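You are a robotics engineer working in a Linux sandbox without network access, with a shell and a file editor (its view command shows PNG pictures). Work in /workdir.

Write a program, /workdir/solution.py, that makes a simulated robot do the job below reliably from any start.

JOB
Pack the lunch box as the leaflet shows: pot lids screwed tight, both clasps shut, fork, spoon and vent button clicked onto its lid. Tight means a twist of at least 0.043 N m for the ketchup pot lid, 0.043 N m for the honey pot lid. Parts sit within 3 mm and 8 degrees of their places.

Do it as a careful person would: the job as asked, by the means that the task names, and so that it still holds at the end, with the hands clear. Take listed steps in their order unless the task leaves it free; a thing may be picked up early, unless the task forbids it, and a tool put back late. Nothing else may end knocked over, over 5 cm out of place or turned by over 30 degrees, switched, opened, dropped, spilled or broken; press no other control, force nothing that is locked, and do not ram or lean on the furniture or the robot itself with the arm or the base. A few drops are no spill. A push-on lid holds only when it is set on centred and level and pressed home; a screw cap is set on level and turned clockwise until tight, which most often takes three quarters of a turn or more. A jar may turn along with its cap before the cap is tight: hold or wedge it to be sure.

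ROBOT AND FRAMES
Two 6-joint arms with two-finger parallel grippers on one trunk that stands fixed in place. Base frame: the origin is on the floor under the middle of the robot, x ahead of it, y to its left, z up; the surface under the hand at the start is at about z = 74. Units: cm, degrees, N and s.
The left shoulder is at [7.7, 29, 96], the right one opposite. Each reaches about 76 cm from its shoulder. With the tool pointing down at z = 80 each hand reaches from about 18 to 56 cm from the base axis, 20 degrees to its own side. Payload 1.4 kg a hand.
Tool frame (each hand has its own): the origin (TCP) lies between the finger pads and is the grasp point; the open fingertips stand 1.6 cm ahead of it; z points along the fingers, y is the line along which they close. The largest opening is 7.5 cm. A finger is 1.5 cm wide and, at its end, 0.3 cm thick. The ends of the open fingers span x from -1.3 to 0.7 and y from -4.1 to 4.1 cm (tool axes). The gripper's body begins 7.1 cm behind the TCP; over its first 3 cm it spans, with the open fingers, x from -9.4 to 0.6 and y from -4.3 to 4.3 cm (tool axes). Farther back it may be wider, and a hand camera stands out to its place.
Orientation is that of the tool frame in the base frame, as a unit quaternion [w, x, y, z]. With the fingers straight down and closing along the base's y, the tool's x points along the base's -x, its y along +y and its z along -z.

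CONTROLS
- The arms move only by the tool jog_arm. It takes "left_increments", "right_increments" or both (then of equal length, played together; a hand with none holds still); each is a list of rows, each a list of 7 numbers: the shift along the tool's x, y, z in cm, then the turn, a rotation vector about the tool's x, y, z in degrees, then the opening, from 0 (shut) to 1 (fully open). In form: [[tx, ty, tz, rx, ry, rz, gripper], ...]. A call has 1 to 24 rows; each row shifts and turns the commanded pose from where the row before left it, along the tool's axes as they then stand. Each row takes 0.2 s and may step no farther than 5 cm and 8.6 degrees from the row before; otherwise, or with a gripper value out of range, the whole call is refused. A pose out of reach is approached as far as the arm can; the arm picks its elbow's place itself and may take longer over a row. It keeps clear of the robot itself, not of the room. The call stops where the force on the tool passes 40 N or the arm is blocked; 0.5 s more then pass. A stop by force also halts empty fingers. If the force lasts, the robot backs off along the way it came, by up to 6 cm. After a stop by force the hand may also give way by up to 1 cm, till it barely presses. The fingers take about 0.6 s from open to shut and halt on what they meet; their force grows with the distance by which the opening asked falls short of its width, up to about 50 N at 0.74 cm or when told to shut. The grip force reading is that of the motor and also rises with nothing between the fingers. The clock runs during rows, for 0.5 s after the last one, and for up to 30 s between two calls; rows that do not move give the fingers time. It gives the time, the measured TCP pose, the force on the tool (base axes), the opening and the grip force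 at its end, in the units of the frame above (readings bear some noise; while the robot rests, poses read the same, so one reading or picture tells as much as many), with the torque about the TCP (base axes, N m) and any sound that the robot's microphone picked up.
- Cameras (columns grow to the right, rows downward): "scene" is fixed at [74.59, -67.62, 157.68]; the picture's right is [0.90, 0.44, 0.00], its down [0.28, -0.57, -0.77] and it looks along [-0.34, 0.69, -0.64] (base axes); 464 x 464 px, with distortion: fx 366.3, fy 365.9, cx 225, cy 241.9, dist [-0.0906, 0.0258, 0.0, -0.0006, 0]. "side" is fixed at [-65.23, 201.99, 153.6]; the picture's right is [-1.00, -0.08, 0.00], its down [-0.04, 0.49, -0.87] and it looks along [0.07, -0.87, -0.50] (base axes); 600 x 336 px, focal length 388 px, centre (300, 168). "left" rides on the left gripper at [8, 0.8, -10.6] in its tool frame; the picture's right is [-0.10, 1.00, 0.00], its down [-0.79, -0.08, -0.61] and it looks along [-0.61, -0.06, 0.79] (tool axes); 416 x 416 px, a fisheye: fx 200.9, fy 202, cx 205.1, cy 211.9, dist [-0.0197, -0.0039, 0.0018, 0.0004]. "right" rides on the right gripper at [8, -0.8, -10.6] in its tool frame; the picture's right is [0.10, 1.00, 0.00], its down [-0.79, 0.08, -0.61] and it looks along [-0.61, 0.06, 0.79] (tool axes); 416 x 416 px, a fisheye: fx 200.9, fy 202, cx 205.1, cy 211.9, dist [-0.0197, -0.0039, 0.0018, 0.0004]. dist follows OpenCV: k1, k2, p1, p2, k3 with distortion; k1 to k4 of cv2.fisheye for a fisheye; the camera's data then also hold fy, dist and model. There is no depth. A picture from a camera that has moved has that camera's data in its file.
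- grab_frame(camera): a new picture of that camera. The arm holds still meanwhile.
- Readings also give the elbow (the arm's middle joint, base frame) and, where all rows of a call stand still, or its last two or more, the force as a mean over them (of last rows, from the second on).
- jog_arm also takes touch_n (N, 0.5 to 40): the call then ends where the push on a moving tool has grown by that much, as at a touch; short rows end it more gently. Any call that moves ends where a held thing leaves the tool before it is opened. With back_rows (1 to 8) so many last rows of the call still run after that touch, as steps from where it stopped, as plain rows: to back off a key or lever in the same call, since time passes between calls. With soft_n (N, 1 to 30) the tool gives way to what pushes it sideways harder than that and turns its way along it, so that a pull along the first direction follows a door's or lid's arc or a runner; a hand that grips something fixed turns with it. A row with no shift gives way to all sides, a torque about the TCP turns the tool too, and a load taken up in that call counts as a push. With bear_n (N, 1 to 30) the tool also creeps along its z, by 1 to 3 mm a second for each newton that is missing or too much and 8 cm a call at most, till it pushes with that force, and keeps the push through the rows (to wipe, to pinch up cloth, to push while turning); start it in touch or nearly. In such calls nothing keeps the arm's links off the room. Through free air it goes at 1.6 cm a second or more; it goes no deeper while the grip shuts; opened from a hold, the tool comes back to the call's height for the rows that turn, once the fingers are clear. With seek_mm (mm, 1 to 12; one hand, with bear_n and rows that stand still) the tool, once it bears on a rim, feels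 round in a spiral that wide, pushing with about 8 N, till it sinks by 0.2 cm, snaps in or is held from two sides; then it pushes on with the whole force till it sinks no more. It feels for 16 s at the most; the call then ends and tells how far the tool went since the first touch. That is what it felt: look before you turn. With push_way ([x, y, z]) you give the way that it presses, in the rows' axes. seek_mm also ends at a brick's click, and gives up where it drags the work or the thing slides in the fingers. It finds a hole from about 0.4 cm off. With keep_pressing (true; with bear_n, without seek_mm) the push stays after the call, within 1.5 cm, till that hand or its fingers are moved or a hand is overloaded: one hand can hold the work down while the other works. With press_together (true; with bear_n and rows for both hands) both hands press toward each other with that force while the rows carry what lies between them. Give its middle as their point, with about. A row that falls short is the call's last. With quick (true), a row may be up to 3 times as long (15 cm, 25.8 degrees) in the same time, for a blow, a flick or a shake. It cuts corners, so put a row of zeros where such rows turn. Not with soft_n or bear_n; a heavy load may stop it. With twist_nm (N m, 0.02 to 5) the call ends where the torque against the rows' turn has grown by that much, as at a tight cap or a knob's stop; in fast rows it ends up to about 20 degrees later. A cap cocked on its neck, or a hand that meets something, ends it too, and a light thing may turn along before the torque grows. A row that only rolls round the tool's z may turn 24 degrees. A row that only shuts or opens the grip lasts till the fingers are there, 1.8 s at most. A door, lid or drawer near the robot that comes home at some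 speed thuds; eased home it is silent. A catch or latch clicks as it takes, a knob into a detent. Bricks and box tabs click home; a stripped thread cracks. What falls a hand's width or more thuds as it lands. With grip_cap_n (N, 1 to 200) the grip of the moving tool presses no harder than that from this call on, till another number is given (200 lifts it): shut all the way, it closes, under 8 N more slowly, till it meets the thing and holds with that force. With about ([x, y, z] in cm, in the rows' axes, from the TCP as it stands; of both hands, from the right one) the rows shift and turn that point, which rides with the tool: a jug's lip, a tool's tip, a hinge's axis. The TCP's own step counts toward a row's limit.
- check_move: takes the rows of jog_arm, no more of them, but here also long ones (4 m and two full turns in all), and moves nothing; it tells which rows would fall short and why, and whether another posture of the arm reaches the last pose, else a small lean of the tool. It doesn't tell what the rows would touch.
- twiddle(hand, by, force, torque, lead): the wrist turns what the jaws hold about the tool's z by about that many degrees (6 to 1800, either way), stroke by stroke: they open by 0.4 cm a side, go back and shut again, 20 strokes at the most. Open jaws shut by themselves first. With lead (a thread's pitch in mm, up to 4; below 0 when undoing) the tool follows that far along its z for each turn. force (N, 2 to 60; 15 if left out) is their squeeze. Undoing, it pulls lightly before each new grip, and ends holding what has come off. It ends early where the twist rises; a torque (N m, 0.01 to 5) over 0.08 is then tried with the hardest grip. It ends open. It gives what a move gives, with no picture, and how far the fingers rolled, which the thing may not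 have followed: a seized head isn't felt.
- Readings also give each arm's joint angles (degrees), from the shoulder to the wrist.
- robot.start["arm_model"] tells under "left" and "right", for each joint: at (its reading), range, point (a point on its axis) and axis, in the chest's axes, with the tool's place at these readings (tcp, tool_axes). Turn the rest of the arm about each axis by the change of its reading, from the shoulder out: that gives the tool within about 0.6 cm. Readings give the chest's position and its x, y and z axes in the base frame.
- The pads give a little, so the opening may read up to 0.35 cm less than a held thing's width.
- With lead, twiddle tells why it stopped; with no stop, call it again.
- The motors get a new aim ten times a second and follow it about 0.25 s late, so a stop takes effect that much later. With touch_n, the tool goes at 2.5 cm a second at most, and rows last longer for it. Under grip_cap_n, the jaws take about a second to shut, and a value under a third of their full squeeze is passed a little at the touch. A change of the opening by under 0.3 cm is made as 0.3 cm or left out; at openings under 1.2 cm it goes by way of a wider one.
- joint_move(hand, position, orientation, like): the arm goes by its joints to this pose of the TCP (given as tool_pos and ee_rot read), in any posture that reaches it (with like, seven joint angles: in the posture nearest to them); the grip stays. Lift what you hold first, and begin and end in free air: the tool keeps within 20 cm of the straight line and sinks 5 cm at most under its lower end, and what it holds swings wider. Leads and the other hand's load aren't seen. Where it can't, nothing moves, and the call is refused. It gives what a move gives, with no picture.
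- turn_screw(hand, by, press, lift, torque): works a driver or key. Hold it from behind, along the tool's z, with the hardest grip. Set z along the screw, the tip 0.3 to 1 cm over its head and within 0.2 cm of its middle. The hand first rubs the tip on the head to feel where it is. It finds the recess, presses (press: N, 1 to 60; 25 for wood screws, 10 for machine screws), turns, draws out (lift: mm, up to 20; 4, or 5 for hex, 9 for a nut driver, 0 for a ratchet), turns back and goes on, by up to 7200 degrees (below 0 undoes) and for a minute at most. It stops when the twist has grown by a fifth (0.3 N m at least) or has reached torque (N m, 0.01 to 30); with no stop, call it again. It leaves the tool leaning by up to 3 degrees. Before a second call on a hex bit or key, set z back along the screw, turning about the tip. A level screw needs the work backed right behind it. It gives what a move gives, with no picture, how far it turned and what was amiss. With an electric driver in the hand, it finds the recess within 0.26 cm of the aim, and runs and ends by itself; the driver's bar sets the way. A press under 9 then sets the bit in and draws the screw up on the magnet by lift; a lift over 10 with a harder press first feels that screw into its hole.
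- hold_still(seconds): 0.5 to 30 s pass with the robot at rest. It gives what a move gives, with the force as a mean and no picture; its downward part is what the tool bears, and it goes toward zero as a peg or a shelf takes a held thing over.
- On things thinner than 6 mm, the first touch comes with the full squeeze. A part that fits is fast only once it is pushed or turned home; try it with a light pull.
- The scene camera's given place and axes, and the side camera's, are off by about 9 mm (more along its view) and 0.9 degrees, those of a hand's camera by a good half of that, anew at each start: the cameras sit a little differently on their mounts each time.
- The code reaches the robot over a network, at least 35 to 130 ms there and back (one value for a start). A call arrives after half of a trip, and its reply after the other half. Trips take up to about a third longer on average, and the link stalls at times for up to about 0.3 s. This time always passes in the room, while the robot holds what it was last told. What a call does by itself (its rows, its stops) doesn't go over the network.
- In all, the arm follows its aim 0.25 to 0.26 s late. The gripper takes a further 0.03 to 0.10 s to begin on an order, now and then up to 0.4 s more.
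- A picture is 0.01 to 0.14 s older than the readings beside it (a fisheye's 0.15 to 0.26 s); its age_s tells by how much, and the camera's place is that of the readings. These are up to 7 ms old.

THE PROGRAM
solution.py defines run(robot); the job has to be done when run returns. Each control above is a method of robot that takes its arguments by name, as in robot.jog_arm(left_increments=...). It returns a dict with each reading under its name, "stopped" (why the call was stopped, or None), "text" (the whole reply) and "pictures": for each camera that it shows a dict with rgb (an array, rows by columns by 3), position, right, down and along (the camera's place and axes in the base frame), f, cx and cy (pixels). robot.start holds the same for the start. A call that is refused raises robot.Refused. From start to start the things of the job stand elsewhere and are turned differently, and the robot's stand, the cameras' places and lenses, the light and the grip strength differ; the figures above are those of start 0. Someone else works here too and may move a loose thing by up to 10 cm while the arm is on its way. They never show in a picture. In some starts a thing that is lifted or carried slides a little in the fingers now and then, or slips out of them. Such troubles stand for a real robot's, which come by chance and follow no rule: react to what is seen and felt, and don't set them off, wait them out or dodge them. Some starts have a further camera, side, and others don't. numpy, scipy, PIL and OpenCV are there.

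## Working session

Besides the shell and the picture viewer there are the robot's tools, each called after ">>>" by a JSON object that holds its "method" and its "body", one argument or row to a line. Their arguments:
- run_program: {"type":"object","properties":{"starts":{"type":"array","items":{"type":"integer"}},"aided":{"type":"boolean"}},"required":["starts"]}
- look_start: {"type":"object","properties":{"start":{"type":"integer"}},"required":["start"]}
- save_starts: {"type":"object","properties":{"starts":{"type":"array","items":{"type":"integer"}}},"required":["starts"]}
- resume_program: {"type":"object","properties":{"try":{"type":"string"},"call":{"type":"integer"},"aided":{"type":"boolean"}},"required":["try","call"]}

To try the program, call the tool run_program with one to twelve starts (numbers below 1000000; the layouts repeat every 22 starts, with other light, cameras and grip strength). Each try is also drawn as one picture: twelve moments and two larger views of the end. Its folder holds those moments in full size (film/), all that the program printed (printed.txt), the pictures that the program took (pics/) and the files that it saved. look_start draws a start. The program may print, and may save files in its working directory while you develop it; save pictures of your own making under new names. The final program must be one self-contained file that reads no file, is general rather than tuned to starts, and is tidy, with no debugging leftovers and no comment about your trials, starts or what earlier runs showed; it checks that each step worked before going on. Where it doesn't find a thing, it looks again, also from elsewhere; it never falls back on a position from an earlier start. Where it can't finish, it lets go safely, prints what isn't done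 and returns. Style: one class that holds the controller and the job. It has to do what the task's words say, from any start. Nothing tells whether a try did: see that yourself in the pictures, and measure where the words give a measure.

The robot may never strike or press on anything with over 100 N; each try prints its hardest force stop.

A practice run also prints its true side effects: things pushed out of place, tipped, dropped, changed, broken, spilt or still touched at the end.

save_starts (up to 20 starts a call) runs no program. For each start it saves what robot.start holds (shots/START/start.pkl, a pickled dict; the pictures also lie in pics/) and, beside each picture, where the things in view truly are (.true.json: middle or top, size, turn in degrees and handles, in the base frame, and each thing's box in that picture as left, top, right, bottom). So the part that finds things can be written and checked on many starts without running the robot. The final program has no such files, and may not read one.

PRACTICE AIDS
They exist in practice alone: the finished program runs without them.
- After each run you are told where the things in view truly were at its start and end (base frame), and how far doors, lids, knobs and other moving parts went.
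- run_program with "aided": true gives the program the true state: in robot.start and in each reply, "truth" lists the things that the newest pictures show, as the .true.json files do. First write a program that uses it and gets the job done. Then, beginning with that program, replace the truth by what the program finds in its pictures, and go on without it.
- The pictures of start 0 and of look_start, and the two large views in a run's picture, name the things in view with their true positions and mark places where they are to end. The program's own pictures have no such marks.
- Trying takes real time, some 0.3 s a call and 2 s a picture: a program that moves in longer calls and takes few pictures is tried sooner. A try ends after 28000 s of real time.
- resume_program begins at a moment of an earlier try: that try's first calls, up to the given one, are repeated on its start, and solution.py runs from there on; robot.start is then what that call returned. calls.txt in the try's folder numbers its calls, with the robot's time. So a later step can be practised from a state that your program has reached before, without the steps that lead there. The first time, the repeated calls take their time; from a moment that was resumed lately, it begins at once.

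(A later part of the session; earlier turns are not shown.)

```bash
cd /workdir && cat src/g_survey.py src/h_find.py
```

```text
    # ------------------------------------------------------------ the first survey

    def balance(self, arm, views):
        """Takes the camera's colour cast out of its pictures, and finds its mount."""
        mean = np.mean([view.picture["rgb"][view.valid].mean(0) for view in views], 0)
        arm.gains = np.array([0.98, 1.0, 0.885]) * mean[1] / mean
        for view in views:
            view.gains = np.float32(arm.gains)
        self.fit_mount(arm, views)
        for view in views:
            self.placed(view)

    def spot_box(self, views):
        """The box's rough pose, up to a half turn; None if it does not show."""
        teal = mapper(views, MAT + 3)(lambda view: tint(view, "teal")) > 0.5
        patch = largest_patch(cv2.morphologyEx(np.uint8(teal), cv2.MORPH_OPEN, np.ones((9, 9))))
        return pose((*patch[0], MAT), patch[1] * Z) if patch and patch[2] > 18 and patch[3] > 10 else None

    def loosen_box(self, shift=3.0, turn=6.0):
        """Forgets exactly where the box stands."""
        self.doubt[-6:] = self.doubt[:, -6:] = 0
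        self.doubt[-6:, -6:] = np.diag([shift, shift, 0.02, 0.05, 0.05, turn]) ** 2

    def sight_box(self, view):
        """Fits the box in a view and learns from it; gives its pose as seen from there, or None."""
        spread = self.box_doubt(self.placed(view))[1]
        view.blockers += [(body, self.where(lid)) for lid in self.named("box lid") for body in [LID_PLATE]
                          if lid.packed is not None and not self.lid_on]
        sights, start = [(view, self.box_bodies() + self.lid_on)], self.box.T
        unsure = np.sqrt(np.diag(spread)[:2])
        if norm(unsure) > 1.5:
            shares = np.linspace(-1, 1, 3 if unsure.max() < 7 else 7)
            trials = [fit(sights, moved(start, (i * unsure[0], j * unsure[1], 0)), spread, (24, 16, 10, 6, 3), start)
                      for i in shares for j in shares]
            start = max(trials, key=lambda found: found.support * found.count).T
        reaches = (16, 12, 8, 6, 4, 3, 2, 2) if norm(unsure) > 0.5 else (5, 3, 2, 2)
        found = fit(sights, start, spread, reaches, self.box.T)
        view.support = found.support, found.count
        if found.support < (0.6 if norm(unsure) > 0.5 else 0.42) or found.count < 40:
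            hidden = norm(unsure) < 0.5 and found.length <= 90
            return self.box.T if hidden else None
        from_tool = inv(view.tool) @ found.T
        self.learn(view, found)
        return self.placed(view).tool @ from_tool

    def box_bodies(self):
        return [BOX_SHELL] + BOX_LUGS + clasp(1, self.clasps[1]) + clasp(-1, self.clasps[-1])

    def calibrate(self, views):
        """Learns the arms' errors from views of the box, the nearest first."""
        views = sorted(views, key=lambda view: norm(view.T[:3, 3] - self.box.T[:3, 3]))
        self.state = np.r_[ERRORS_MEAN.ravel(), ERRORS_MEAN.ravel()]
        for shift in (4.0, 1.0):
            self.doubt = np.diag(np.r_[ERRORS_SPREAD.ravel(), ERRORS_SPREAD.ravel(), np.ones(6)] ** 2)
            self.loosen_box(shift)
            missed = [view for view in views if self.sight_box(view) is None]
            missed = [view for view in missed if self.sight_box(view) is None]
        for view in views:
            self.placed(view)
        return len(missed) < len(views) / 3

    def box_moved(self, views):
        """Whether some view shows the box elsewhere than the others; the more surveys it takes, the more leniently."""
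        fits = [fit([(self.placed(view), self.box_bodies())], self.box.T, self.box_doubt(view)[1], (5, 3, 2, 2)) for view in views]
        self.note("agree", *["%d/%d" % (found.support * 100, found.length) for found in fits])
        return any(found.length > 60 and found.support < 0.6 - 0.13 * self.surveys for found in fits)

    def overview(self, arm):
        """Pictures of the table from high over the arm's side of it."""
        side, views = SIDE[arm.hand], []
        for x, y, turn, pitch in ((34, 40, -10, 0), (51, 43, -15, 14), (54, 28, 0, 18), (47, 10, 0, 14), (35, 10, 10, 0)):
            place = (x, y * side, 97)
            self.glide(arm, self.within_reach(arm, pose(place, self.over(arm, place, turn * side, pitch)), 45))
            views.append(self.look(arm))
        return views

    def circle_box(self, arm):
        """Pictures of the box from postures as different as may be."""
        views = []
        for distance, turn, pitch in ((25, -45, 20), (21, 10, 24), (28, 60, 8), (23, -5, 2)):
            T = self.vantage(arm, self.box.T[:3, 3] + 3 * Z, distance, turn * SIDE[arm.hand], pitch)
            self.glide(arm, self.within_reach(arm, moved(T, max(86 - T[2, 3], 0) * Z), 45))
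            views.append(self.look(arm))
        return views

    def sweep_mat(self, arm):
        """Pictures of the arm's half of the mat from nearer by, from other places each time."""
        views, side = [], SIDE[arm.hand]
        shift = (0, 5, -5)[self.sweeps // 2 % 3]
        self.sweeps += 1
        for along, ahead in ((37, 9), (21, 9), (5, 9), (5, -9), (21, -9), (37, -9)):
            point = self.mat[:3, 3] + rot((heading(self.mat) - 90) * Z) @ (ahead, side * (along + shift), 1)
            T = self.vantage(arm, point, 22, 4 * shift * side, 4 + 0.7 * max(point[0] - 38, 0))
            T = moved(T, (max(ROBOT_FRONT + 6 - T[0, 3], 0), 0, max(87 - T[2, 3], 0)))
            self.glide(arm, self.within_reach(arm, T, 45))
            views.append(self.look(arm))
        self.glide(arm, self.home(arm))
        return views

    def survey(self):
        """Calibrates both arms and finds the mat, the box and the parts."""
        self.send(*[self.route(arm, [self.home(arm)], 4.5) for arm in self.arms])
        wide, near, spots = [], [], []
        self.surveys += 1
        for arm in self.arms[::-1]:
            views = self.overview(arm)
            self.balance(arm, views)
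            wide += views
            self.box.T = self.spot_box(views)
            if self.box.T is None:
                raise LookupError("the box is not to be seen")
            spots.append(self.box.T[:3, 3])
            near += self.circle_box(arm)
            self.glide(arm, self.home(arm))
        self.box.T = pose(np.mean(spots, 0), self.box.T[:3, :3])
        if not self.calibrate(wide + near) or self.box_moved(wide + near):
            raise LookupError("the pictures of the box do not agree")
        self.find_mat(wide + near)
        if self.ring_end(wide + near) < 0:
            self.box.T = self.box.T @ pose(turn=180 * Z)
        near = self.sweep_mat(self.arms[0]) + self.sweep_mat(self.arms[1])
        if self.box_moved(near):
            raise LookupError("the box has been moved")
        parts = [thing(step.name, None) for step in STEPS]
        missing = self.search(parts, wide + near)
        if missing:
            raise LookupError("not to be seen: " + ", ".join(part.name for part in missing))
        first, second = (part.T for part in parts if part.name == "divider")
        self.parts = parts + [thing("rack", pose((*(first + second)[:2, 3] / 2, MAT), heading(first) * Z))]

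    def look_again(self):
        """Finds the box and the loose parts anew, after something has moved."""
        views = []
        for arm in self.arms:
            views += self.overview(arm) + self.sweep_mat(arm)
        nearest = sorted(views, key=lambda view: norm(view.T[:3, 3] - self.box.T[:3, 3]))[:4]
        spot = self.spot_box(views) if self.sight_box(nearest[0]) is None else None
        if spot is not None:
            self.box.T = pose(spot[:3, 3], (heading(self.box.T) + wrapped(heading(spot) - heading(self.box.T), 180)) * Z)
            self.loosen_box()
        for view in nearest:
            self.seen_box(view)
        for part in self.search([part for part in self.loose() if part.name != "rack"], views):
            self.note("missing", part.name, part.T[:3, 3])
            local = inv(self.box.T) @ part.T
            if part.step and beside("box", local[:3, 3]) < 0:
                part.packed = pose((*local[:2, 3], part.step.place[2, 3]), heading(local) * Z)

    def named(self, name):
        return [part for part in self.parts if part.name == name]

    def loose(self):
        return [part for part in self.parts if part.packed is None]
    # ------------------------------------------------------------ finding the parts

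    def find_mat(self, views):
        def beige(view):
            red, green, blue = channels(view)
            warmth = (red - blue) / (green + 1)
            return np.where((np.abs(warmth - 0.08) < 0.24) & (red > 0.85 * green), ramp(warmth, 0.0, 0.15), 0.5)
        self.mat = next(candidates("mat", mapper(views, MAT)(beige), np.arange(78, 102, 0.5)), None)
        if self.mat is None:
            raise LookupError("the mat is not to be seen")

    def off_mat(self, points):
        return beside("mat", carry(inv(self.mat), points))

    def ring_end(self, views):
        """Above zero if the rings lie toward the box's x, below zero if they lie the other way."""
        angles = np.radians(np.arange(0, 360, 10))
        circle = np.c_[np.cos(angles), np.sin(angles), 0 * angles]
        total = 0.0
        for view in views:
            eye = view.T[:3, 3]
            walls = [(body, self.box.T) for body in BOX_WALLS] + view.blockers
            for end in (1, -1):
                rings = carry(self.box.T, [np.concatenate([circle * radius + (7.8 * end, side, 0.6) for side in (3.6, -3.6)])
                                           for radius in np.arange(1.7, 2.9, 0.1)])
                pixels = project(view, rings)
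                free = np.min([entry(body, T, eye, unit(rings[6] - eye)) for body, T in walls], 0) > norm(rings[6] - eye)
                shade = np.log(sample(channels(view)[1], pixels) + 5)
                ridge = np.minimum(np.abs(np.diff(shade, 2, 0)).sum(0), 0.6)[free & in_picture(view, pixels[6])]
                total += end * ridge.mean() if len(ridge) > 20 else 0
        return total

    def rests(self, name, T):
        """The poses in which a part may lie at T, flat or leaning on the mat's edge, and how unsure each is."""
        level = pose((*T[:2, 3], 0), heading(T) * Z)
        if name == "divider":
            return [(moved(level, (MAT + 0.5) * Z), np.array([1, 1, 0.15, 0.5, 0.5, 8]))]
        points, planes = carry(level, sole(name)), []
        outside = self.off_mat(points)
        rows = np.c_[np.ones(len(points)), (points - level[:3, 3])[:, :2]]
        for edge in (0, 0.8, -0.8):
            ground = np.where(outside < edge, MAT, TABLE)
            plane = ground[0] * X if np.ptp(ground) == 0 else linprog(X, -rows, -ground, bounds=(None, None)).x
            if all(norm((plane - other) * (1, 8, 8)) > 0.5 for other in planes):
                planes.append(plane)
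        return [(pose((*T[:2, 3], z), rot(np.degrees([dy, -dx, 0])) @ level[:3, :3]),
                 np.array([1, 1, 0.2, 5, 5, 8] if np.hypot(dx, dy) > 0.01 else [1, 1, 0.1, 0.5, 0.5, 8]))
                for z, dx, dy in planes if np.hypot(dx, dy) < 0.7] or [(moved(level, MAT * Z), np.array([1, 1, 0.4, 5, 5, 8]))]

    def fit_lying(self, name, T, views, reaches):
        """Fits a part that lies near T, in whichever way of resting suits the pictures best."""
        sights = [(view, KINDS[name].bodies) for view in views]
        prior, spread = self.rests(name, T)[0]
        T = fit(sights, T, spread + (0, 0, 0.1, 0, 0, 0), reaches, prior).T
        found = max((fit(sights, prior, spread, (5, 3, 2, 2), bloom=BLOOM) for prior, spread in self.rests(name, T)), key=rating)
        found.T[2, 3] += max(TABLE - carry(found.T, sole(name))[:, 2].min(), 0)
        return found

    def showing(self, views, point, count):
        """The nearest views in which nothing known hides the point."""
        def shows(view):
            way = point - view.T[:3, 3]
            return in_picture(view, project(view, point[None]))[0] and all(
                entry(body, T, view.T[:3, 3], unit(way)[None])[0] > norm(way) for body, T in view.blockers)
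        return sorted(filter(shows, views), key=lambda view: norm(point - view.T[:3, 3]))[:count]

    def examine(self, name, T, views):
        """Fits a kind near T in several views, and rates how much it looks the part."""
        bodies = KINDS[name].bodies
        views = self.showing(views, carry(T, KINDS[name].size[2] * 0.7 * Z), 6)
        if len(views) < 2:
            return thing(name, T)
        T = self.fit_lying(name, T, views, (10, 7, 5, 3)).T
        ratings = [rating(fit([(view, bodies)], T, (0.12, 0.12, 0.05, 0.5, 0.5, 0.5), (3, 2))) for view in views]
        afloat = max(min(abs(T[2, 3] - prior[2, 3]) for prior, _ in self.rests(name, T)) - 0.2, 0)
        return thing(name, T, np.mean(ratings) / (1 + (afloat / 0.7) ** 2))

    def sightings(self, names, views, known):
        """All that may be a part of one of these names, apart from the known things."""
        level, found = None, []
        for name in sorted(set(names), key=lambda name: KINDS[name].size[2]):
            kind = KINDS[name]
            if level != round(0.7 * kind.size[2]):
                level = round(0.7 * kind.size[2])
                average = mapper(views, MAT + level)
            votes = average(lambda view: tint(view, kind.colour))
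            others = [other for other in known if (name, other.name) != ("divider", "rack")]
            places = [T for T in candidates(name, votes, range(0, 180 if kind.period else 1, 5))
                      if self.off_mat(T[:3, 3]) < 16 and not any(overlaps(other, name, T) for other in others)]
            found += [self.examine(name, self.rests(name, T)[0][0] @ pose(turn=turn * Z), views)
                      for T in places[:12 if kind.colour in ("yellow", "cream", "amber") else 3 + 2 * names.count(name)]
                      for turn in ((0, 180) if kind.period == 360 else (0,))]
        return found

    def search(self, parts, views):
        """Finds the parts outside the box, for choice where they were or near there; gives the missing ones."""
        for view in views:
            self.placed(view).blockers.append((BOX_SHELL, self.box.T))
        known, wanted, found = [self.box] + self.named("rack"), [], []
        for part in parts:
            if part.T is not None:
                found.append(self.examine(part.name, part.T, views))
                if found[-1].rating > 0.6 and norm(gap(found[-1].T, part.T)[:2]) < 2:
                    part.T = found.pop().T
                    known.append(part)
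                    continue
            wanted.append(part)
        spots = []
        for seen in sorted(found + self.sightings([part.name for part in wanted], views, known), key=lambda seen: -seen.rating):
            spot = next((spot for spot in spots if overlaps(next(iter(spot.values())), seen.name, seen.T)), None)
            if spot is None:
                spots.append({seen.name: seen})
            else:
                spot.setdefault(seen.name, seen)

        def likelihood(part, spot):
            seen = spot.get(part.name)
            if seen is None or part.T is None:
                return seen.rating if seen else 0
            return seen.rating * (0.8 - 0.3 * ramp(norm(gap(seen.T, part.T)[:2]), 12, 25))
        ratings = np.reshape([likelihood(part, spot) for part in wanted for spot in spots], (len(wanted), len(spots)))
        ratings[ratings < 0.27] = 0
        matches = {i: k for i, k in zip(*linear_sum_assignment(-ratings)) if ratings[i, k]}
        for i, k in matches.items():
            self.note("found", wanted[i].name, spots[k][wanted[i].name].T[:3, 3], spots[k][wanted[i].name].rating)
            wanted[i].T, wanted[i].refused = spots[k][wanted[i].name].T, []
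        return [part for i, part in enumerate(wanted) if i not in matches]
```

```bash
cd /workdir && cat src/i_plan.py src/c_parts.py
```

```text
    # ------------------------------------------------------------ planning

    def where(self, part):
        return part.T if part.packed is None else self.box.T @ part.packed

    def things(self, *but):
        """The names and poses of all known things, but for the given ones."""
        return [(part.name, self.where(part)) for part in (self.box, *self.parts)
                if not any(part is other for other in but)]

    def room(self, name, T, things):
        """For each hold of a part at T, how far the hand stays beside all that is as high as it is."""
        points = carry(T, holds(name).points)
        room, low = np.full(points.shape[:-1], 1.5), points[..., 2] < MAT + 8.2
        points, least = points[low], room[low]
        depth = np.where(self.off_mat(points) < 0.2, MAT, TABLE) - points[:, 2]
        least[depth > -0.05] = 0.15
        least[(depth > 0.6) | (points[:, 2] < TABLE)] = -1
        for other, place in things:
            if beside(other, carry(inv(place), T[:3, 3])) < 14 + KINDS[name].size[0] / 3:
                local = carry(inv(place), points)
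                for item in KINDS[other].prisms:
                    under = local[:, 2] < item.size[2] + 0.1
                    away = rounded_distance(local[under] - item.at, item.size, item.corner)
                    least[under] = np.minimum(least[under], np.abs(away) - item.wall / 2 if item.wall else away)
        room[low] = least
        return room.min(-1)

    def effort(self, name, poses, room=1.5, grips=slice(None)):
        """How awkward each hold of a part at one or many poses is for each arm; infinite if it cannot be.

        The axes of the result are those of the poses, then arm, grip and turn.
        """
        tools, costs = poses[..., None, None, :, :] @ holds(name).tools[grips], []
        clear = berth(tools)
        common = 0.25 / (np.maximum(room, 0) + 0.05) - 0.16 + holds(name).costs[grips, None] / 2 \
            + (np.maximum(1.5 - clear, 0) / 1.2) ** 2
        common = np.where((np.asarray(room) > 0.1) & (clear > -1), common, np.inf)
        for arm in self.arms:
            low, high = (rough_joints(arm.hand, tools + np.outer((0, 0, lift, 0), (0, 0, 0, 1)), self.errors(arm))
                         for lift in (0, HOVER))
            cost = (np.maximum(62 - high[..., 2], 0) / 20) ** 2 + (np.maximum(np.abs(low[..., 5]) - 70, 0) / 40) ** 2 \
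                + (low[..., 5] / 200) ** 2
            costs.append(np.where(allowed(low, 4) & allowed(high, 4), cost + common, np.inf))
        return np.stack(costs, -3)

    def seating(self, step, boxes, room):
        """The effort of putting a step's part in its place, for one or many poses of the box."""
        square = holds(step.name).square
        effort = np.full((*boxes.shape[:-2], 2, *room.shape), np.inf)
        effort[..., square, :] = step.care * self.effort(step.name, boxes @ moved(step.place, step.drop * Z),
                                                         room[square], square)
        if step.way == "screw":  # the hand needs play to turn it clockwise
            return np.max([np.roll(effort, k, -1) for k in range(4)], 0)
        return effort

    def seat_room(self, step):
        packed = [(other.name, self.box.T @ other.place) for other in STEPS[:[id(s) for s in STEPS].index(id(step))]
                  if not (step.way == "screw" and other.name == step.on)]
        return self.room(step.name, self.box.T @ moved(step.place, step.drop * Z), [("box", self.box.T)] + packed)

    def taking(self, part):
        """The effort of each hold of a part where it lies, and the room that the hand has there."""
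        room = self.room(part.name, self.where(part), self.things(part))
        effort = self.effort(part.name, self.where(part), room)
        for hold in part.refused:
            effort[hold] = np.inf
        return effort, room

    def plan(self, part, putting):
        """The easiest way for one arm to take a part and put it down, given the effort of the latter."""
        taking, room = self.taking(part)
        costs = taking.min(-1) + putting.min(-1)
        arm, grip = np.unravel_index(np.argmin(costs), costs.shape)
        take, put = np.argmin(taking[arm, grip]), np.argmin(putting[arm, grip])
        return Record(cost=costs[arm, grip], arm=self.arms[arm], side=arm, grip=grip, take=take, put=put, room=room[grip, take])

    def spot(self, part, step, box, keep_clear=(), patience=np.inf):
        """A free place on the mat where a part can be set down and from which it can go into the box.

        The latter counts for no more than `patience`.
        """
        name, kind = part.name, KINDS[part.name]
        things = self.things(part) + list(keep_clear)
        taking = self.taking(part)[0].min(-1)
        seating = self.seating(step, box, self.seat_room(step)).min(-1)
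        poses = np.array([pose(turn=turn * Z) for turn in range(0, kind.period or 1, 30)])
        places = np.array([pose((x, y, 0)) for x in np.arange(-35, 36, 1.25) for y in np.arange(-15, 16, 1.25)])
        poses = (self.mat @ places[:, None] @ poses).reshape(-1, 4, 4)
        base = footprint(name) * (0.65 if kind.size[0] > 11 else 1)
        poses = poses[self.off_mat(carry_all(poses, base)).max(-1) < -0.8 - min(kind.corner, 1.5)]
        space = np.minimum(spacing(name, poses, things), 4)
        poses, crowding = poses[space > 0.6], 3 / space[space > 0.6] ** 2
        best = Record(cost=np.inf)
        if not len(poses):
            return best

        def cost(effort, grips=slice(None)):
            there, onward = ((end[:, grips] + effort.min(-1)).min((-2, -1)) for end in (taking, seating))
            return there + np.minimum(onward, patience)
        few = np.unique([np.argsort(end)[:, :4] for end in (taking, seating)])
        costs = crowding + np.concatenate([cost(self.effort(name, batch, grips=few), few)
                                           for batch in np.array_split(poses, len(poses) // 200 + 1)])
        for rank, k in enumerate(np.argsort(costs)[:100]):
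            if costs[k] < best.cost - 0.2 and (rank < 25 or best.cost == np.inf):
                effort = self.effort(name, poses[k], self.room(name, poses[k], things))
                if cost(effort) + crowding[k] < best.cost:
                    best = Record(cost=cost(effort) + crowding[k], T=poses[k], effort=effort)
        return best

    def choose(self, step):
        """The part for a step, the place it has to go by if one hand cannot do it all, and the effort."""
        seating = self.seating(step, self.box.T, self.seat_room(step))
        part = min((part for part in self.named(step.name) if part.step is None or part.step is step),
                   key=lambda part: (part.step is None, self.plan(part, seating).cost))
        cost = self.plan(part, seating).cost
        if cost > 2 * seating.min() + 3:
            spot = self.spot(part, step, self.box.T)
            if spot.cost + 2 < cost:
                return part, spot, spot.cost + HANDING_OVER
        return part, None, cost

    def parking(self, goal):
        """Yields each part that is in the box's way, the long ones first, with a place for it."""
        for part in sorted(self.loose(), key=lambda part: -KINDS[part.name].size[0]):
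            if self.in_the_way(part, goal[None])[0]:
                step = next(step for step in STEPS if step.name == part.name)
                yield part, self.spot(part, step, goal, self.sweep(goal), 8)

    def rehearse(self, goal):
        """The effort of the whole job with the box at this place, by going through it in thought."""
        box, parts = self.box, self.parts
        self.box, self.parts = Record(**vars(box)), [Record(**vars(part)) for part in parts]
        total = 0.0
        for part, spot in self.parking(goal):
            total += min(spot.cost, HOPELESS) + PARKING
            part.T = getattr(spot, "T", part.T)
        self.box.T = goal
        for step in self.steps:
            part, _, cost = self.choose(step)
            total += min(cost, HOPELESS)
            part.step, part.packed = step, step.place
        self.box, self.parts = box, parts
        return total

    def sweep(self, goal):
        return [("box", between(self.box.T, goal, part)) for part in np.linspace(0, 1, 6)]

    def in_the_way(self, part, goals):
        """Whether a part is in the box's way to each of the goals."""
        shares = np.linspace(0, 1, 5)[:, None, None, None]
        poses = shares * goals + (1 - shares) * self.box.T
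        space = spacing("box", poses, [(part.name, part.T)])
        return (space.min(0) < np.minimum(space[0] - 0.3, 1.0)) | (space[-1] < np.minimum(space[0] - 0.3, 1.8))

    def workplace(self):
        """Where the box is best packed: in easy reach, with few parts to be moved aside or handed over."""
        square = 90 * np.sign(heading(self.box.T))
        goals = np.array([pose((x, y, MAT), (square + turn) * Z) for x in np.arange(40, 53, 1.5)
                          for y in np.arange(-12, 13, 2) for turn in (-24, -12, 0, 12, 24)])
        goals = goals[self.off_mat(carry_all(goals, footprint("box") * (0.8, 1, 1))).max(-1) < -1.2]
        for part in self.loose():
            if part.name in ("rack", "divider"):
                goals = goals[~self.in_the_way(part, goals)]
        goals = np.concatenate([goals, [self.box.T]])
        costs = sum(PARKING * (3 if part.name == "box lid" else 1) * self.in_the_way(part, goals) for part in self.loose())
        taking = self.taking(self.box)[0].min(-1)
        costs = costs + np.r_[(taking + self.effort("box", goals[:-1]).min(-1)).min((1, 2)) / 2 + PARKING, 0]
        waiting = [part for part in self.parts if part.packed is None or part.step is self.steps[0]]
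        for step in self.steps:
            part = waiting.pop([part.name for part in waiting].index(step.name))
            taking, room = self.taking(part)[0].min(-1), self.seat_room(step)
            seating = np.concatenate([self.seating(step, batch, room).min(-1) for batch in np.array_split(goals, 6)])
            handed = min(taking.min(), 20) + seating.min((1, 2)) + HANDING_OVER * (3 if part.name == "box lid" else 1)
            costs = costs + np.minimum(np.minimum((taking + seating).min((1, 2)), handed), HOPELESS)
        trials = []
        while len(trials) < 10 and costs.min() < min([np.inf] + [total - 12 for total, _ in trials]):
            goal = goals[np.argmin(costs)]
            trials.append((self.rehearse(goal), goal))
            self.note("workplace", goal[:2, 3], heading(goal), costs.min(), trials[-1][0])
            costs[norm((goals - goal)[:, :2, 3]) + 14 * norm((goals - goal)[:, :2, 0]) < 4] = np.inf
        return min(trials, key=lambda trial: trial[0])[1]
# ---------------------------------------------------------------- the gripper

CAMERA_AT = np.array([8.0, 0.8, -10.6])
MOUNT_SPREAD = np.array([0.4, 0.4, 0.5, 0.3, 0.3, 0.3])
POSE_NOISE = np.array([0.04, 0.04, 0.04, 0.12, 0.12, 0.12])
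WIDEST, TIP = 7.5, 1.6
FINGER_TIP = [(0.65, 0, TIP), (0.65, 0.27, TIP), (-0.38, 0, TIP), (-0.38, 0.15, TIP)]
FINGER_KINK = [(0.65, 0, -1.04), (0.65, 0.72, -1.04), (-1.2, 0, 0.93), (-1.2, 0.15, 0.93)]
FINGER_ROOT = [(0.65, 0.28, -5), (0.65, 2.34, -5), (-6.35, 0.28, -5), (-6.35, 0.5, -5)]
FINGER_BASE = [(x, y, z) for x in (0.9, -8) for y in (0.2, 3.1) for z in (-4.7, -7)]
HAND_BALLS = np.array([(7.9, 0, -11.9, 1.9), (-3.2, 0, -5.85, 6.3), (-6.6, 0, -7.4, 6.2), (-2, 0, -0.3, 4.2),
                       (-2.6, 0, -20.2, 4.7)])  # middles and radii
PALM = solid(slab((10.4, 9.4, 10), (-4.2, 0, -11.3)), alike="dark")


def nominal_mount(hand):
    """The hand camera's pose in the tool frame, as built."""
    s = SIDE[hand]
    return pose(CAMERA_AT * (1, s, 1), rot((90 + 5.6 * s) * Z) @ rot(-37.75 * X))


@lru_cache(maxsize=200)
def gripper(width):
    parts = ((FINGER_TIP + FINGER_KINK, "dark"), (FINGER_KINK + FINGER_ROOT, "dark"), (FINGER_BASE, None))
    return [solid((np.array(points) + (0, width / 2 + 0.01, 0)) * (1, s, 1), colour, "dark")
            for s in (1, -1) for points, colour in parts] + [PALM]


@lru_cache(maxsize=200)
def gripper_points(width):
    """Points on the fingers' backs, the hand's body and its camera."""
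    z = np.linspace(TIP, -5, 15)
    thickness, back = np.interp(z, (-5, -1.04, TIP), (2.34, 0.72, 0.27)), np.interp(z, (-5, 0.93, TIP), (-7.2, -1.2, -0.38))
    finger = np.concatenate([np.c_[x, side * thickness, z] for side, count in ((1, 5), (0, 2))
                             for x in np.linspace(back, 0.65, count)] + [np.array(FINGER_BASE) * (1, 0.8, 1)])
    finger += (0, width / 2, 0)
    body = [(x, y, -7.1) for x in np.linspace(-9.4, 0.6, 5) for y in np.linspace(-4.5, 4.5, 5)]
    camera = [(x, y, z) for x, z in ((6, -10), (8, -9.3), (10.8, -10.2)) for y in (-2.5, 0, 2.5)]
    return np.concatenate([finger, finger * (1, -1, 1), body, camera])


def pinching(point, axes):
    """The tool pose whose fingertips close on a point, the lowest of them level with it."""
    low = (np.array(FINGER_TIP + FINGER_KINK) @ axes.T)[:, 2].min()
    middle = axes @ (-0.1, 0, 1.1)
    return pose(np.subtract(point, (*middle[:2], low)), axes)


# ---------------------------------------------------------------- the lunch box and its parts
# Each part's origin lies under its middle and its x runs lengthwise; the box's x points to the rings.

TABLE, MAT, MAT_SIZE = 74.0, 74.8, np.array([73.6, 34.1])
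FLOOR, RIB_TOP = 0.4, 4.3  # the latter over the floor
HINGE, CLASP_OPEN, CLASP_SHUT = np.array([12.15, 0, 3.94]), -6.0, 90.0
LID_TOP = 1.1


def block(colour, size, corner=0.0, edge=0.0, at=(0, 0, 0), alike=None):
    return solid(slab(size, np.add(at, size[2] / 2 * Z), corner, edge), colour, alike)


def disc(colour, radius, height, edge, at=(0, 0, 0), alike=None, stretch=1.0):
    rim = [(radius - edge * (1 - np.cos(a)), edge * (1 - np.sin(a))) for a in np.radians([0, 45, 90])]
    return solid(lathe(rim + [(r, height - z) for r, z in rim], at, stretch), colour, alike)


def pot(colour, alike=None):
    return [disc(colour, 2.02, 2.75, 0.1, alike=alike), disc(colour, 1.85, 0.9, 0.1, 2.47 * Z, alike)]


def cup(colour):
    return [solid(lathe([(2.19, 0), (2.82, 2.56), (2.8, 2.6)]), colour)]


def fork_head(start, end, half, thickness, at):
    neck = [(x, s * y, z) for x, y in ((start, 0.48), (3.2, half), (3.4, half))
            for s in (1, -1) for z in (0, thickness)]
    return [solid(np.add(neck, at), "orange")] + [
        block("orange", (end - 3.2, 0.42, thickness), at=np.add(at, (end / 2 + 1.6, k * (half - 0.21), 0)))
        for k in (-1, 0, 1)]


def clasp_frame(end, angle):
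    """The frame of the clasp at one end of the box (1 or -1), raised by this angle."""
    return pose(turn=(90 - 90 * end) * Z) @ pose(HINGE, -angle * Y)


@lru_cache(maxsize=200)
def clasp(end, angle):
    return [solid(carry(clasp_frame(end, angle), slab(size, at)), "orange")
            for size, at in (((2.97, 5.92, 0.32), (1.4, 0, 0)), ((0.32, 5.92, 1.16), (2.73, 0, 0.42)))]


def prism(size, corner=0.0, at=(0, 0), wall=None):
    """An upright obstacle; with a wall's thickness it is hollow."""
    return Record(size=np.array(size), corner=corner, at=np.array([*at, 0]), wall=wall)


def kind(size, period, bodies, width, tips, squeeze, alongs=(0,), prisms=None):
    """A kind of part.  It looks the same after a turn by `period` (0 if round).  It is held over `width`
    at one of the places `alongs`, with the fingertips `tips` above its foot and a force of `squeeze` at most."""
    corner = size[0] / 2 if period == 0 else min(size[1] / 2, 0.6)
    return Record(size=np.array(size), corner=corner, period=period, bodies=bodies, colour=bodies[0].colour, width=width,
                  tips=tips, squeeze=squeeze, alongs=alongs, prisms=prisms or [prism(size, corner)])


ROBOT_FRONT = 16.8  # of the beam that carries the arms
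ROBOT_BODY = block(None, (30, 82, 6), at=(ROBOT_FRONT - 15, 0, 80.2))
BOX_SHELL = solid(np.r_[slab((23.5, 14.97, 1), 5.1 * Z, 0.87, 0.08), slab((23.19, 14.66, 2), Z, 0.87, 0.33)], "teal")
BOX_LUGS = [block(None, (0.9, 8.2, 1.0), at=(12.1 * end, 0, 3.45)) for end in (1, -1)]
BOX_WALLS = [block(None, size, at=np.multiply(at, side)) for side in (1, -1)
             for size, at in (((23.3, 0.3, 5.6), (0, 7.33, 0)), ((0.3, 14.8, 5.6), (11.6, 0, 0)))]
BOX_RIBS = [block(None, (1.15, 0.6, 4.7), at=(x, y, 0)) for x in (-3.9, 3.9) for y in (-6.9, 6.9)]
LID_BODIES = [
    block("green", (23.7, 15.2, 0.06), 1.0, at=(LID_TOP - 0.06) * Z),
    block("teal", (7.95, 1.31, 2.1), 0.3, 0.3, 0.75 * Z),
    disc("teal", 0.385, 0.72, 0.03, (-8.03, 0, LID_TOP)),
    disc("purple", 1.365, 0.02, 0.005, (3.62, -4.425, LID_TOP), stretch=1.525),
    *fork_head(1.4, 5.85, 1.1, 0.02, (0, 4.425, LID_TOP)),
    *[block("teal", (0.76, 0.3, 0.58), 0.06, 0.06, (x, y + side, LID_TOP))
      for x in (-4.71, 0.71) for y in (-4.425, 4.425) for side in (-0.873, 0.873)]]
LID_PLATE = block("green", (23.7, 15.2, 0.6), 1.0, at=(LID_TOP - 0.6) * Z)
BUTTON_BODIES = [solid(lathe([(1.08, 1.12), (1.04, 1.25), (0.92, 1.32)]), "white"),
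                 solid(lathe([(1.04, 0), (1.06, 1.2)]), "white", "shade")]
TOMATO = solid(lathe([(1.47 * np.sin(a), 1.39 * (1 - np.cos(a))) for a in np.radians(np.arange(7.5, 180, 15))]), "red")

BOX_PRISMS = [prism((23.2, 14.67, 5.6), 0.72, wall=0.3), prism((23, 14.5, FLOOR)),
              *[prism((3.4, 8.2, 4.8), at=(13.45 * end, 0)) for end in (1, -1)],
              *[prism((1.15, 0.6, 4.7), at=(x, y)) for x in (-3.9, 3.9) for y in (-6.9, 6.9)]]
LID_PRISMS = [prism((23.7, 15.2, LID_TOP), 1.0), prism((7.95, 1.31, 2.85)), prism((0.8, 0.8, 1.8), 0.4, (-8.03, 0)),
              *[prism((0.76, 2.05, 1.7), at=(x, y)) for x in (-4.71, 0.71) for y in (-4.425, 4.425)]]
CUP_PRISMS = [prism((5.2, 5.2, 2.6), 2.6, wall=0.42)]

KINDS = {
    "box": kind((29.5, 15.0, 5.6), 360, [BOX_SHELL], 0.7, 3.2, 30, (0, -7.8, 7.8), BOX_PRISMS),
    "rack": kind((10.4, 6.6, 1.7), 180, [block(None, (10.2, 6.2, 1.6))], 0, 0, 0),
    "divider": kind((14.2, 0.4, 4.5), 180, [block("green", (14.2, 0.4, 4.5))], 0.4, 2.4, 30, (0, -2, 2)),
    "ice pack": kind((12.5, 4.2, 1.4), 180, [block("blue", (12.5, 4.15, 1.42), 0.5, 0.45)], 4.2, 0.6, 20,
                     (0, -1.5, 1.5, -3.5, 3.5)),
    "bread": kind((9.7, 3.5, 1.65), 180, [block("yellow", (9.6, 3.48, 1.65), 0.7, 0.3)], 3.5, 0.3, 1.5),
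    "purple cup": kind((5.6, 5.6, 2.6), 0, cup("purple"), 5.6, 2.0, 5, prisms=CUP_PRISMS),
    "pink cup": kind((5.6, 5.6, 2.6), 0, cup("pink"), 5.6, 2.0, 5, prisms=CUP_PRISMS),
    "cheese": kind((3.4, 3.4, 2.0), 0, [disc("cream", 1.68, 2.0, 0.42, alike="yellow")], 3.35, 1.2, 1.5),
    "tomato": kind((3.0, 3.0, 2.8), 0, [TOMATO], 2.9, 1.2, 1),
    "honey pot": kind((4.1, 4.1, 3.4), 0, pot("amber", "yellow"), 4.05, 1.6, 15),
    "ketchup pot": kind((4.1, 4.1, 3.4), 0, pot("red"), 4.05, 1.6, 15),
    "honey pot lid": kind((4.3, 4.3, 1.2), 0, [disc("yellow", 2.14, 1.2, 0.08)], 4.3, 0.45, 24),
    "ketchup pot lid": kind((4.3, 4.3, 1.2), 0, [disc("red", 2.14, 1.2, 0.08)], 4.3, 0.45, 24),
    "box lid": kind((23.7, 15.2, 2.85), 360, LID_BODIES, 1.3, 1.45, 45, (0, -2, 2), LID_PRISMS),
    "vent button": kind((2.2, 2.2, 1.3), 0, BUTTON_BODIES, 2.1, 0.3, 30),
    "spoon": kind((11.4, 2.6, 1.1), 360, [block("purple", (7.35, 1.2, 1.12), 0.25, 0.25, -2.02 * X),
                                          disc("purple", 1.31, 0.28, 0.03, (3.64, 0, 0.03), stretch=1.56)],
                  1.2, 0.25, 35, (-2.05,)),
    "fork": kind((11.4, 2.1, 1.1), 360, [block("orange", (7.35, 1.22, 1.12), 0.25, 0.25, -2.02 * X),
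                                         *fork_head(1.45, 5.65, 1.04, 0.25, 0.03 * Z)], 1.2, 0.25, 35, (-2.05,))}


def squashed(name, opening):
    """A kind's bodies as they look between the fingers; those that are held gently are the ones that give."""
    part = KINDS[name]
    if part.squeeze > 10:
        return part.bodies
    share = min((opening + 0.12) / part.width, 1)
    return [solid(body.points * (1, share, 1), body.colour, body.alike) for body in part.bodies]


def thing(name, T, rating=0.0):
    """A thing on the table.  Once it has been put in the box, `packed` is its pose there and `fault` how badly
    it sits; `refused` lists the holds of it that the robot does not allow."""
    return Record(name=name, T=T, rating=rating, packed=None, fault=np.inf, puts=0, step=None, refused=[])


def step(name, at, way, turn=0, drop=0.0, care=1.0, on=None):
    """A step of the leaflet: a part's place in the box, the way it is put there, how far over the place
    the fingers have to let go, and the part that it is centred on."""
    return Record(name=name, place=pose(at, turn * Z), way=way, drop=drop, care=care, on=on)


LID_FOOT = 5.15
STEPS = [step("divider", (-3.9, 0, FLOOR), "slot", 90, care=2),
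         step("divider", (3.9, 0, FLOOR), "slot", 90, care=2),
         step("ice pack", (-7.8, 0, FLOOR), "lay", 90, drop=0.5),
         step("bread", (-7.8, 0, FLOOR + 1.42), "lay", 90),
         step("bread", (-7.8, 0, FLOOR + 3.04), "lay", 90),
         step("purple cup", (0, -3.6, FLOOR), "lay"),
         step("pink cup", (0, 3.6, FLOOR), "lay"),
         step("cheese", (0, -3.6, FLOOR + 0.4), "lay", drop=0.9, on="purple cup"),
         step("tomato", (0, 3.6, FLOOR + 0.4), "lay", drop=0.3, on="pink cup"),
         step("honey pot", (7.8, -3.6, FLOOR), "seat", care=1.5),
         step("ketchup pot", (7.8, 3.6, FLOOR), "seat", care=1.5),
         step("honey pot lid", (7.8, -3.6, FLOOR + 2.5), "screw", care=2, on="honey pot"),
         step("ketchup pot lid", (7.8, 3.6, FLOOR + 2.5), "screw", care=2, on="ketchup pot"),
         step("box lid", (0, 0, LID_FOOT), "cover", care=2),
         step("vent button", (-8.03, 0, LID_FOOT + LID_TOP), "click", care=2),
         step("spoon", (0.05, -4.425, LID_FOOT + LID_TOP), "click", care=2),
         step("fork", (0.05, 4.425, LID_FOOT + LID_TOP), "click", care=2)]
TURN_STEP, HOVER, THREAD = 15, 5.0, 0.3
DITHER = 0.09 * np.array([(0, 0, 0), (0, 0, 0), (1, 1, 0), (-1, -1, 0), (1, -1, 0), (-1, 1, 0)])
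PARKING, HANDING_OVER, HOPELESS = 2.5, 3.5, 100  # what one more move, or a part left out, costs in planning


@lru_cache(maxsize=None)
def holds(name):
    """The ways to hold a kind: grips (tool poses in the part's frame) with their awkwardness, the turns
    that leave the part looking the same, and the tool pose for each grip under each turn.
    Grips that are not square to the part serve only to fetch it nearer."""
    part = KINDS[name]
    frames = [(pose((along, 0, 0), flip * Z), abs(along - part.alongs[0]) / 2)
              for along in part.alongs for flip in ((0, 180) if part.period == 360 else (0,))]
    if name == "box":
        frames = [(moved(T, side * 7.33 * Y), cost) for T, cost in frames for side in (1, -1)]
    middle = pose((part.tips + 0.3) * Z)
    slants = [(roll, skew) for skew in ((0, 30, -30) if part.period and part.size[0] < 13 else (0,))
              for roll in ((0,) if name in ("box", "divider") else (0, 13, -13))]
    grips, costs, skews, square = zip(*[
        (T @ middle @ pose(turn=skew * Z) @ pose(turn=roll * X) @ inv(middle)
         @ pinching(part.tips * Z, tool_axes(0, pitch)),
         cost + (pitch / (20 if pitch > 0 else 12)) ** 2 + abs(roll) / 4 + abs(skew) / 4, skew, roll == skew == 0)
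        for roll, skew in slants for T, cost in frames
        for pitch in range(21 if skew else 0 if roll else -21, 36, 7)])
    turns = np.array([pose(turn=angle * Z) for angle in range(0, 360, part.period or TURN_STEP)])
    tools = turns @ np.array(grips)[:, None]
    spans = part.width / np.cos(np.radians(skews)) + 1.5 * np.abs(np.tan(np.radians(skews)))
    hands = np.array([gripper_points(round(span + 0.2, 1)) for span in spans])
    return Record(grips=grips, costs=np.array(costs), skews=skews, spans=spans, square=np.array(square),
                  turns=turns, tools=tools, points=carry_all(tools, hands[:, None]).astype(np.float32))


def berth(tools):
    """How far the hand stays from the space that the robot keeps free round its beam and its shoulders."""
    ahead, across, height = np.moveaxis(carry_all(tools, HAND_BALLS[:, :3]), -1, 0)
    beam = np.stack([ahead - 16.5, np.abs(across) - 43.3, height - 85.5], -1)
    shoulder = np.stack([np.hypot(ahead - 6, np.abs(across) - 30) - 5.5, height - 103], -1)
    return (np.minimum(norm(np.maximum(beam, 0)), norm(np.maximum(shoulder, 0))) - HAND_BALLS[:, 3]).min(-1)


def own_body(view):
    """What the robot itself hides in a view."""
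    return [(body, view.tool) for body in gripper(round(view.width, 1))] + [(ROBOT_BODY, np.eye(4))]


def footprint(name):
    """Points that, each widened by the kind's corner, cover its footprint."""
    half = KINDS[name].size[:2] / 2 - KINDS[name].corner
    return np.array([(x, y, 0) for x in np.linspace(-half[0], half[0], int(half[0] + 1.9))
                     for y in np.linspace(-half[1], half[1], int(half[1] + 1.9))])


def carry_all(poses, points):
    return points @ np.swapaxes(poses[..., :3, :3], -1, -2) + poses[..., None, :3, 3]


def rounded_distance(points, size, corner):
    """How far points lie outside a rounded rectangle about the origin; below zero inside it."""
    beyond = np.abs(points[..., :2]) - np.asarray(size)[:2] / 2 + corner
    return norm(np.maximum(beyond, 0)) + np.minimum(beyond.max(-1), 0) - corner


def beside(name, points):
    """How far points in a part's own frame lie beside its footprint."""
    if name == "mat":
        return rounded_distance(points, MAT_SIZE, 1.0)
    return rounded_distance(points, KINDS[name].size, KINDS[name].corner)


@lru_cache(maxsize=None)
def sole(name):
    """Points of the face that a kind stands on."""
    grid = np.mgrid[-12:12.1:0.25, -8:8.1:0.25, :1].reshape(3, -1).T
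    inside = -beside(name, grid) - {"purple cup": 0.6, "pink cup": 0.6, "tomato": 1.2}.get(name, 0.1)
    return grid[(inside >= 0) & (inside < 0.3) | (inside >= 0) & (grid % 1 == 0).all(1)]


def candidates(name, votes, angles):
    """Yields the poses at which a map shows a footprint with nothing around it, the best first."""
    half = int(norm((MAT_SIZE if name == "mat" else KINDS[name].size)[:2]) / 2 / MAP_CELL) + 7
    grid = (np.indices((2 * half + 1,) * 2).transpose(1, 2, 0) - half) * MAP_CELL
    best, headings = np.zeros(MAP_SHAPE, np.float32), np.zeros(MAP_SHAPE)
    for angle in angles:
        away = beside(name, grid @ rot(angle * Z)[:2, :2])
        inside, band = (away < 0) & (away > -2), (away > 0.2) & (away < 1.4)
        score = cv2.filter2D(votes, -1, np.float32(inside / inside.sum() - band / band.sum()))
        headings[score > best], best = angle, np.maximum(best, score)
    while best.max() > 0.12:
        cell = np.unravel_index(np.argmax(best), MAP_SHAPE)
        yield pose((*cell_places(cell), MAT), headings[cell] * Z)
        cv2.circle(best, tuple(map(int, cell[::-1])), 10, 0, -1)


def overlaps(part, name, T):
    """Whether a thing of this kind at T would lie where the part does."""
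    return min(beside(part.name, (inv(part.T) @ T)[:3, 3]), beside(name, (inv(T) @ part.T)[:3, 3])) < 0.5


def spacing(name, poses, things):
    """How far a kind's footprint stays from all the things, at one or many poses."""
    points = carry_all(poses, footprint(name))
    return np.min([beside(other, carry(inv(T), points)).min(-1) for other, T in things], 0) - KINDS[name].corner
```

```bash
cd /workdir && cat ll.py | head -30; python3 ll.py 50_19 0 2000 'tomato|TROUBLE' | head -60
```

```text
"""ll.py RUN_START a b [regex]: log lines between calls"""
import sys,re
d=sys.argv[1]; d='%03d_start%s'%(int(d.split('_')[0]),d.split('_')[1]); a,b=int(sys.argv[2]),int(sys.argv[3])
for l in open(f'/workdir/runs/{d}/log.txt'):
    m=re.match(r'#(\d+)',l)
    if m and a<=int(m[1])<=b and (re.search(sys.argv[4],l) if len(sys.argv)>4 else 'again' not in l): print(re.sub(r'np.float32\((\d+\.\d\d)\d*\)',r'\1',l.rstrip())[:170])
#66 found tomato [43.8 -10.3 74.7] 1.04
#161 PLAN tomato right 0.10 0.00 1.50
#164 locate tomato [0.56 .90 .09 .02 .01 .02] 0.00 0.00 0.40
#164 TROUBLE the tomato is not where it was locate:1657 < approach:1743 < pick:1752 < set_aside:1810 < bring_box:1839
#214 found tomato [45.0 -3.21 74.9] 0.97
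#214 PLAN tomato right 1.31 21.00 0.94
#216 locate tomato [0.02 .11 -.15 -.01 -.01 2.75] 0.03 1.00 0.27
#226 measure tomato [-.07 -.01 -.08 .12 .02 -.61] 1.00 0.43
#233 locate tomato [0.02 .10 -.07 -.36 -.12 2.38] 0.01 0.84 0.49
#241 TROUBLE the box's way is no longer clear bring_box:1842 < pack:1872 < attempt:2167
#541 SAVED tomato
#541 PLAN tomato left 0.96 7.00 0.95
#543 locate tomato [-.09 -.04 -.16 -.01 .01 -.93] 0.02 0.82 0.40
#552 measure tomato [-.02 -.00 .04 -.09 .20 .05] 0.79 0.29
#564 inspect tomato [0.35 .40 .02 -.75 .50 -1.83] 0.83 0.55 (0.92, 231.38)
#564 inspect tomato [0.35 .40 .02 -.75 .50 -1.83] 0.83 0.55 (0.90, 317.37)
#564 END tomato 2.76 [0.42 .44 .02 -.75 .50 -1.83] [0.38 3.97 .00 179.0 115.0]
```

```bash
cd /workdir && cat ex/rec.py; cat t_x.py; cat vv.py
```

```text
import pickle,os,time,traceback
np.set_printoptions(precision=2,suppress=True,linewidth=200)
class Rec:
    """records calls for offline use"""
    def __init__(s,robot): s._r=robot; s.start=robot.start; s.Refused=robot.Refused; s.n=0; s.f=open('calls.pkl','wb'); s.truth=robot.start.get('truth'); pickle.dump(('start',{},robot.start),s.f)
    def __getattr__(s,name):
        def call(**k):
            t=time.time(); r=getattr(s._r,name)(**k); s.n+=1; r['wall']=(t,time.time()-t)
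            if r.get('truth'): s.truth=r['truth']
            snd=[l for l in r.get('text','').split('\n') if 'sound' in l.lower() or 'click' in l.lower() or 'thud' in l.lower() or 'out of reach' in l]
            if snd or r.get('stopped'): open('log.txt','a').write('#%d !! %s %s\n'%(s.n,snd,(r.get('stopped') or '')[:110]))
            pickle.dump((name,k,{a:b for a,b in r.items() if a!='pictures'}),s.f); s.f.flush(); return r
        return call
QUIET=[False]
def _fmt(a):
    if isinstance(a,np.ndarray): return '['+' '.join('%.2f'%x if abs(x)<10 else '%.1f'%x for x in a.ravel()).replace(' 0.',' .').replace('-0.','-.')+']'
    return '%.2f'%a if isinstance(a,(float,np.floating)) else str(a)
def note(self,*a,view=None,part=None):
    line='#%d '%self.robot.n+' '.join(map(_fmt,a))
    open('log.txt','a').write(line+'\n')
    if not QUIET[0]: print(line)
    if view is not None:
        pic=dict(view.picture); pic['rgb']=cv2.imencode('.png',pic['rgb'])[1]
        with open('views.pkl','ab') as f: pickle.dump(dict(n=self.robot.n,line=line,pic=pic,T=view.T,tool=view.tool,width=view.width,gains=view.arm.gains,part=part,things=self.things() if self.mat is not None else None,held=view.held),f)
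LunchPacker.note=note
def save(p,tag=''):
    pickle.dump({k:v for k,v in vars(p).items() if k not in('robot','found','reply')},open('state_%d.pkl'%p.robot.n,'wb')); open('log.txt','a').write('#%d SAVED %s\n'%(p.robot.n,tag))
    if not QUIET[0]: print('#%d saved'%p.robot.n,tag)
def load(p,run,n):
    vars(p).update(pickle.load(open('/workdir/runs/%s/state_%d.pkl'%(run,n),'rb'))); p.robot.n=n; [vars(p).pop(k,0) for k in ('screw','click')]
    vars(p.box).setdefault('refused',[])
    p.steps=STEPS[len(STEPS)-len(p.steps):]
    for k in p.parts:
        vars(k).setdefault('refused',[]); vars(k).setdefault('fault',0 if k.packed is not None else np.inf); vars(k).setdefault('puts',0)
        if getattr(k,'step',None): k.step=next(s for s in STEPS if s.name==k.step.name and np.allclose(s.place,k.step.place,atol=.8))
def true_local(p,name):
    """pose of a thing in the box frame, by the truth"""
    name={'purple cup':'purple','pink cup':'pink','box lid':'box lid'}.get(name,name); tr=p.robot.truth or []; b=[t for t in tr if t['name']=='lunch box']
    if not b: return 'no truth'
    B=pose(np.subtract(b[0]['centre'],(0,0,2.8)),b[0]['yaw']*Z)
    return [np.r_[carry(inv(B),t['centre'])[:2],t['foot_top_z'][0]-B[2,3],wrapped(t['yaw']-b[0]['yaw']),t['tilt']] for t in tr if name in t['name'] and ('lid' in name or 'lid' not in t['name']) and norm(carry(inv(B),t['centre'])[:2])<13]
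def where(e): return ' < '.join('%s:%d'%(x.name,x.lineno) for x in traceback.extract_tb(e.__traceback__)[::-1][:5])
def guarded(f):
    def run(robot):
        robot=Rec(robot); p=LunchPacker(robot); t=time.time()
        try: f(p)
        except Exception as e:
            tb=traceback.extract_tb(e.__traceback__); open('log.txt','a').write('#%d EXC %r %s\n'%(robot.n,e,' < '.join('%s:%d'%(x.name,x.lineno) for x in tb[::-1][:6]))); print('EXC',repr(e)[:100])
        import resource; open('log.txt','a').write('wall %.0f cpu %.0f mem %d\n'%(time.time()-t,time.process_time(),resource.getrusage(0).ru_maxrss/1e3))
    return run
from dev2 import *
C=loadcalls('runs/'+sys.argv[1]); h=sys.argv[4]
for i,(n,k,r) in enumerate(C):
    if int(sys.argv[2])<=i<=int(sys.argv[3]):
        print(i,n[:4],[(len(b) if hasattr(b,'__len__') else b) for a,b in k.items()],r.get(h+'_tool_pos'),np.delete(r.get(h+'_joint angles',[0]*3),2), r.get(h+'_width'),r.get(h+'_grasp_force'),r.get(h+'_wrist_force'),(r.get('stopped') or '')[:50])
"""vv.py RUN n.. : views noted at these call numbers, with the models drawn"""
from dev2 import *
run=sys.argv[1]; want=[int(a) for a in sys.argv[2:] if a.isdigit()]; Z_=[float(a[1:]) for a in sys.argv[2:] if a[0]=='z']; f=open(f'runs/{run}/views.pkl','rb'); ims=[]
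while True:
    try: d=pickle.load(f)
    except EOFError: break
    if d['n'] not in want: continue
    d['pic']['rgb']=cv2.imdecode(d['pic']['rgb'],1); v=make_view(d['pic'],d['T'],d['gains']); v.blockers=[(b,d['tool']) for b in gripper(round(d['width'],1))]
    it=[(KINDS[d['part'][0]].bodies,d['part'][1])] if d['part'] else []
    if Z_: im=zoom(v,carry(d['part'][1],.5*Z),Z_[0],items=it if 'raw' not in sys.argv else [],n=400)
    else: im=cv2.resize(draw(v,it+[([BOX_SHELL],d['things'][0][1])],2),(500,500),interpolation=cv2.INTER_AREA)
    ims.append(label(im,d['line'][:28]))
sheet(ims,min(len(ims),4 if Z_ else 3))
```

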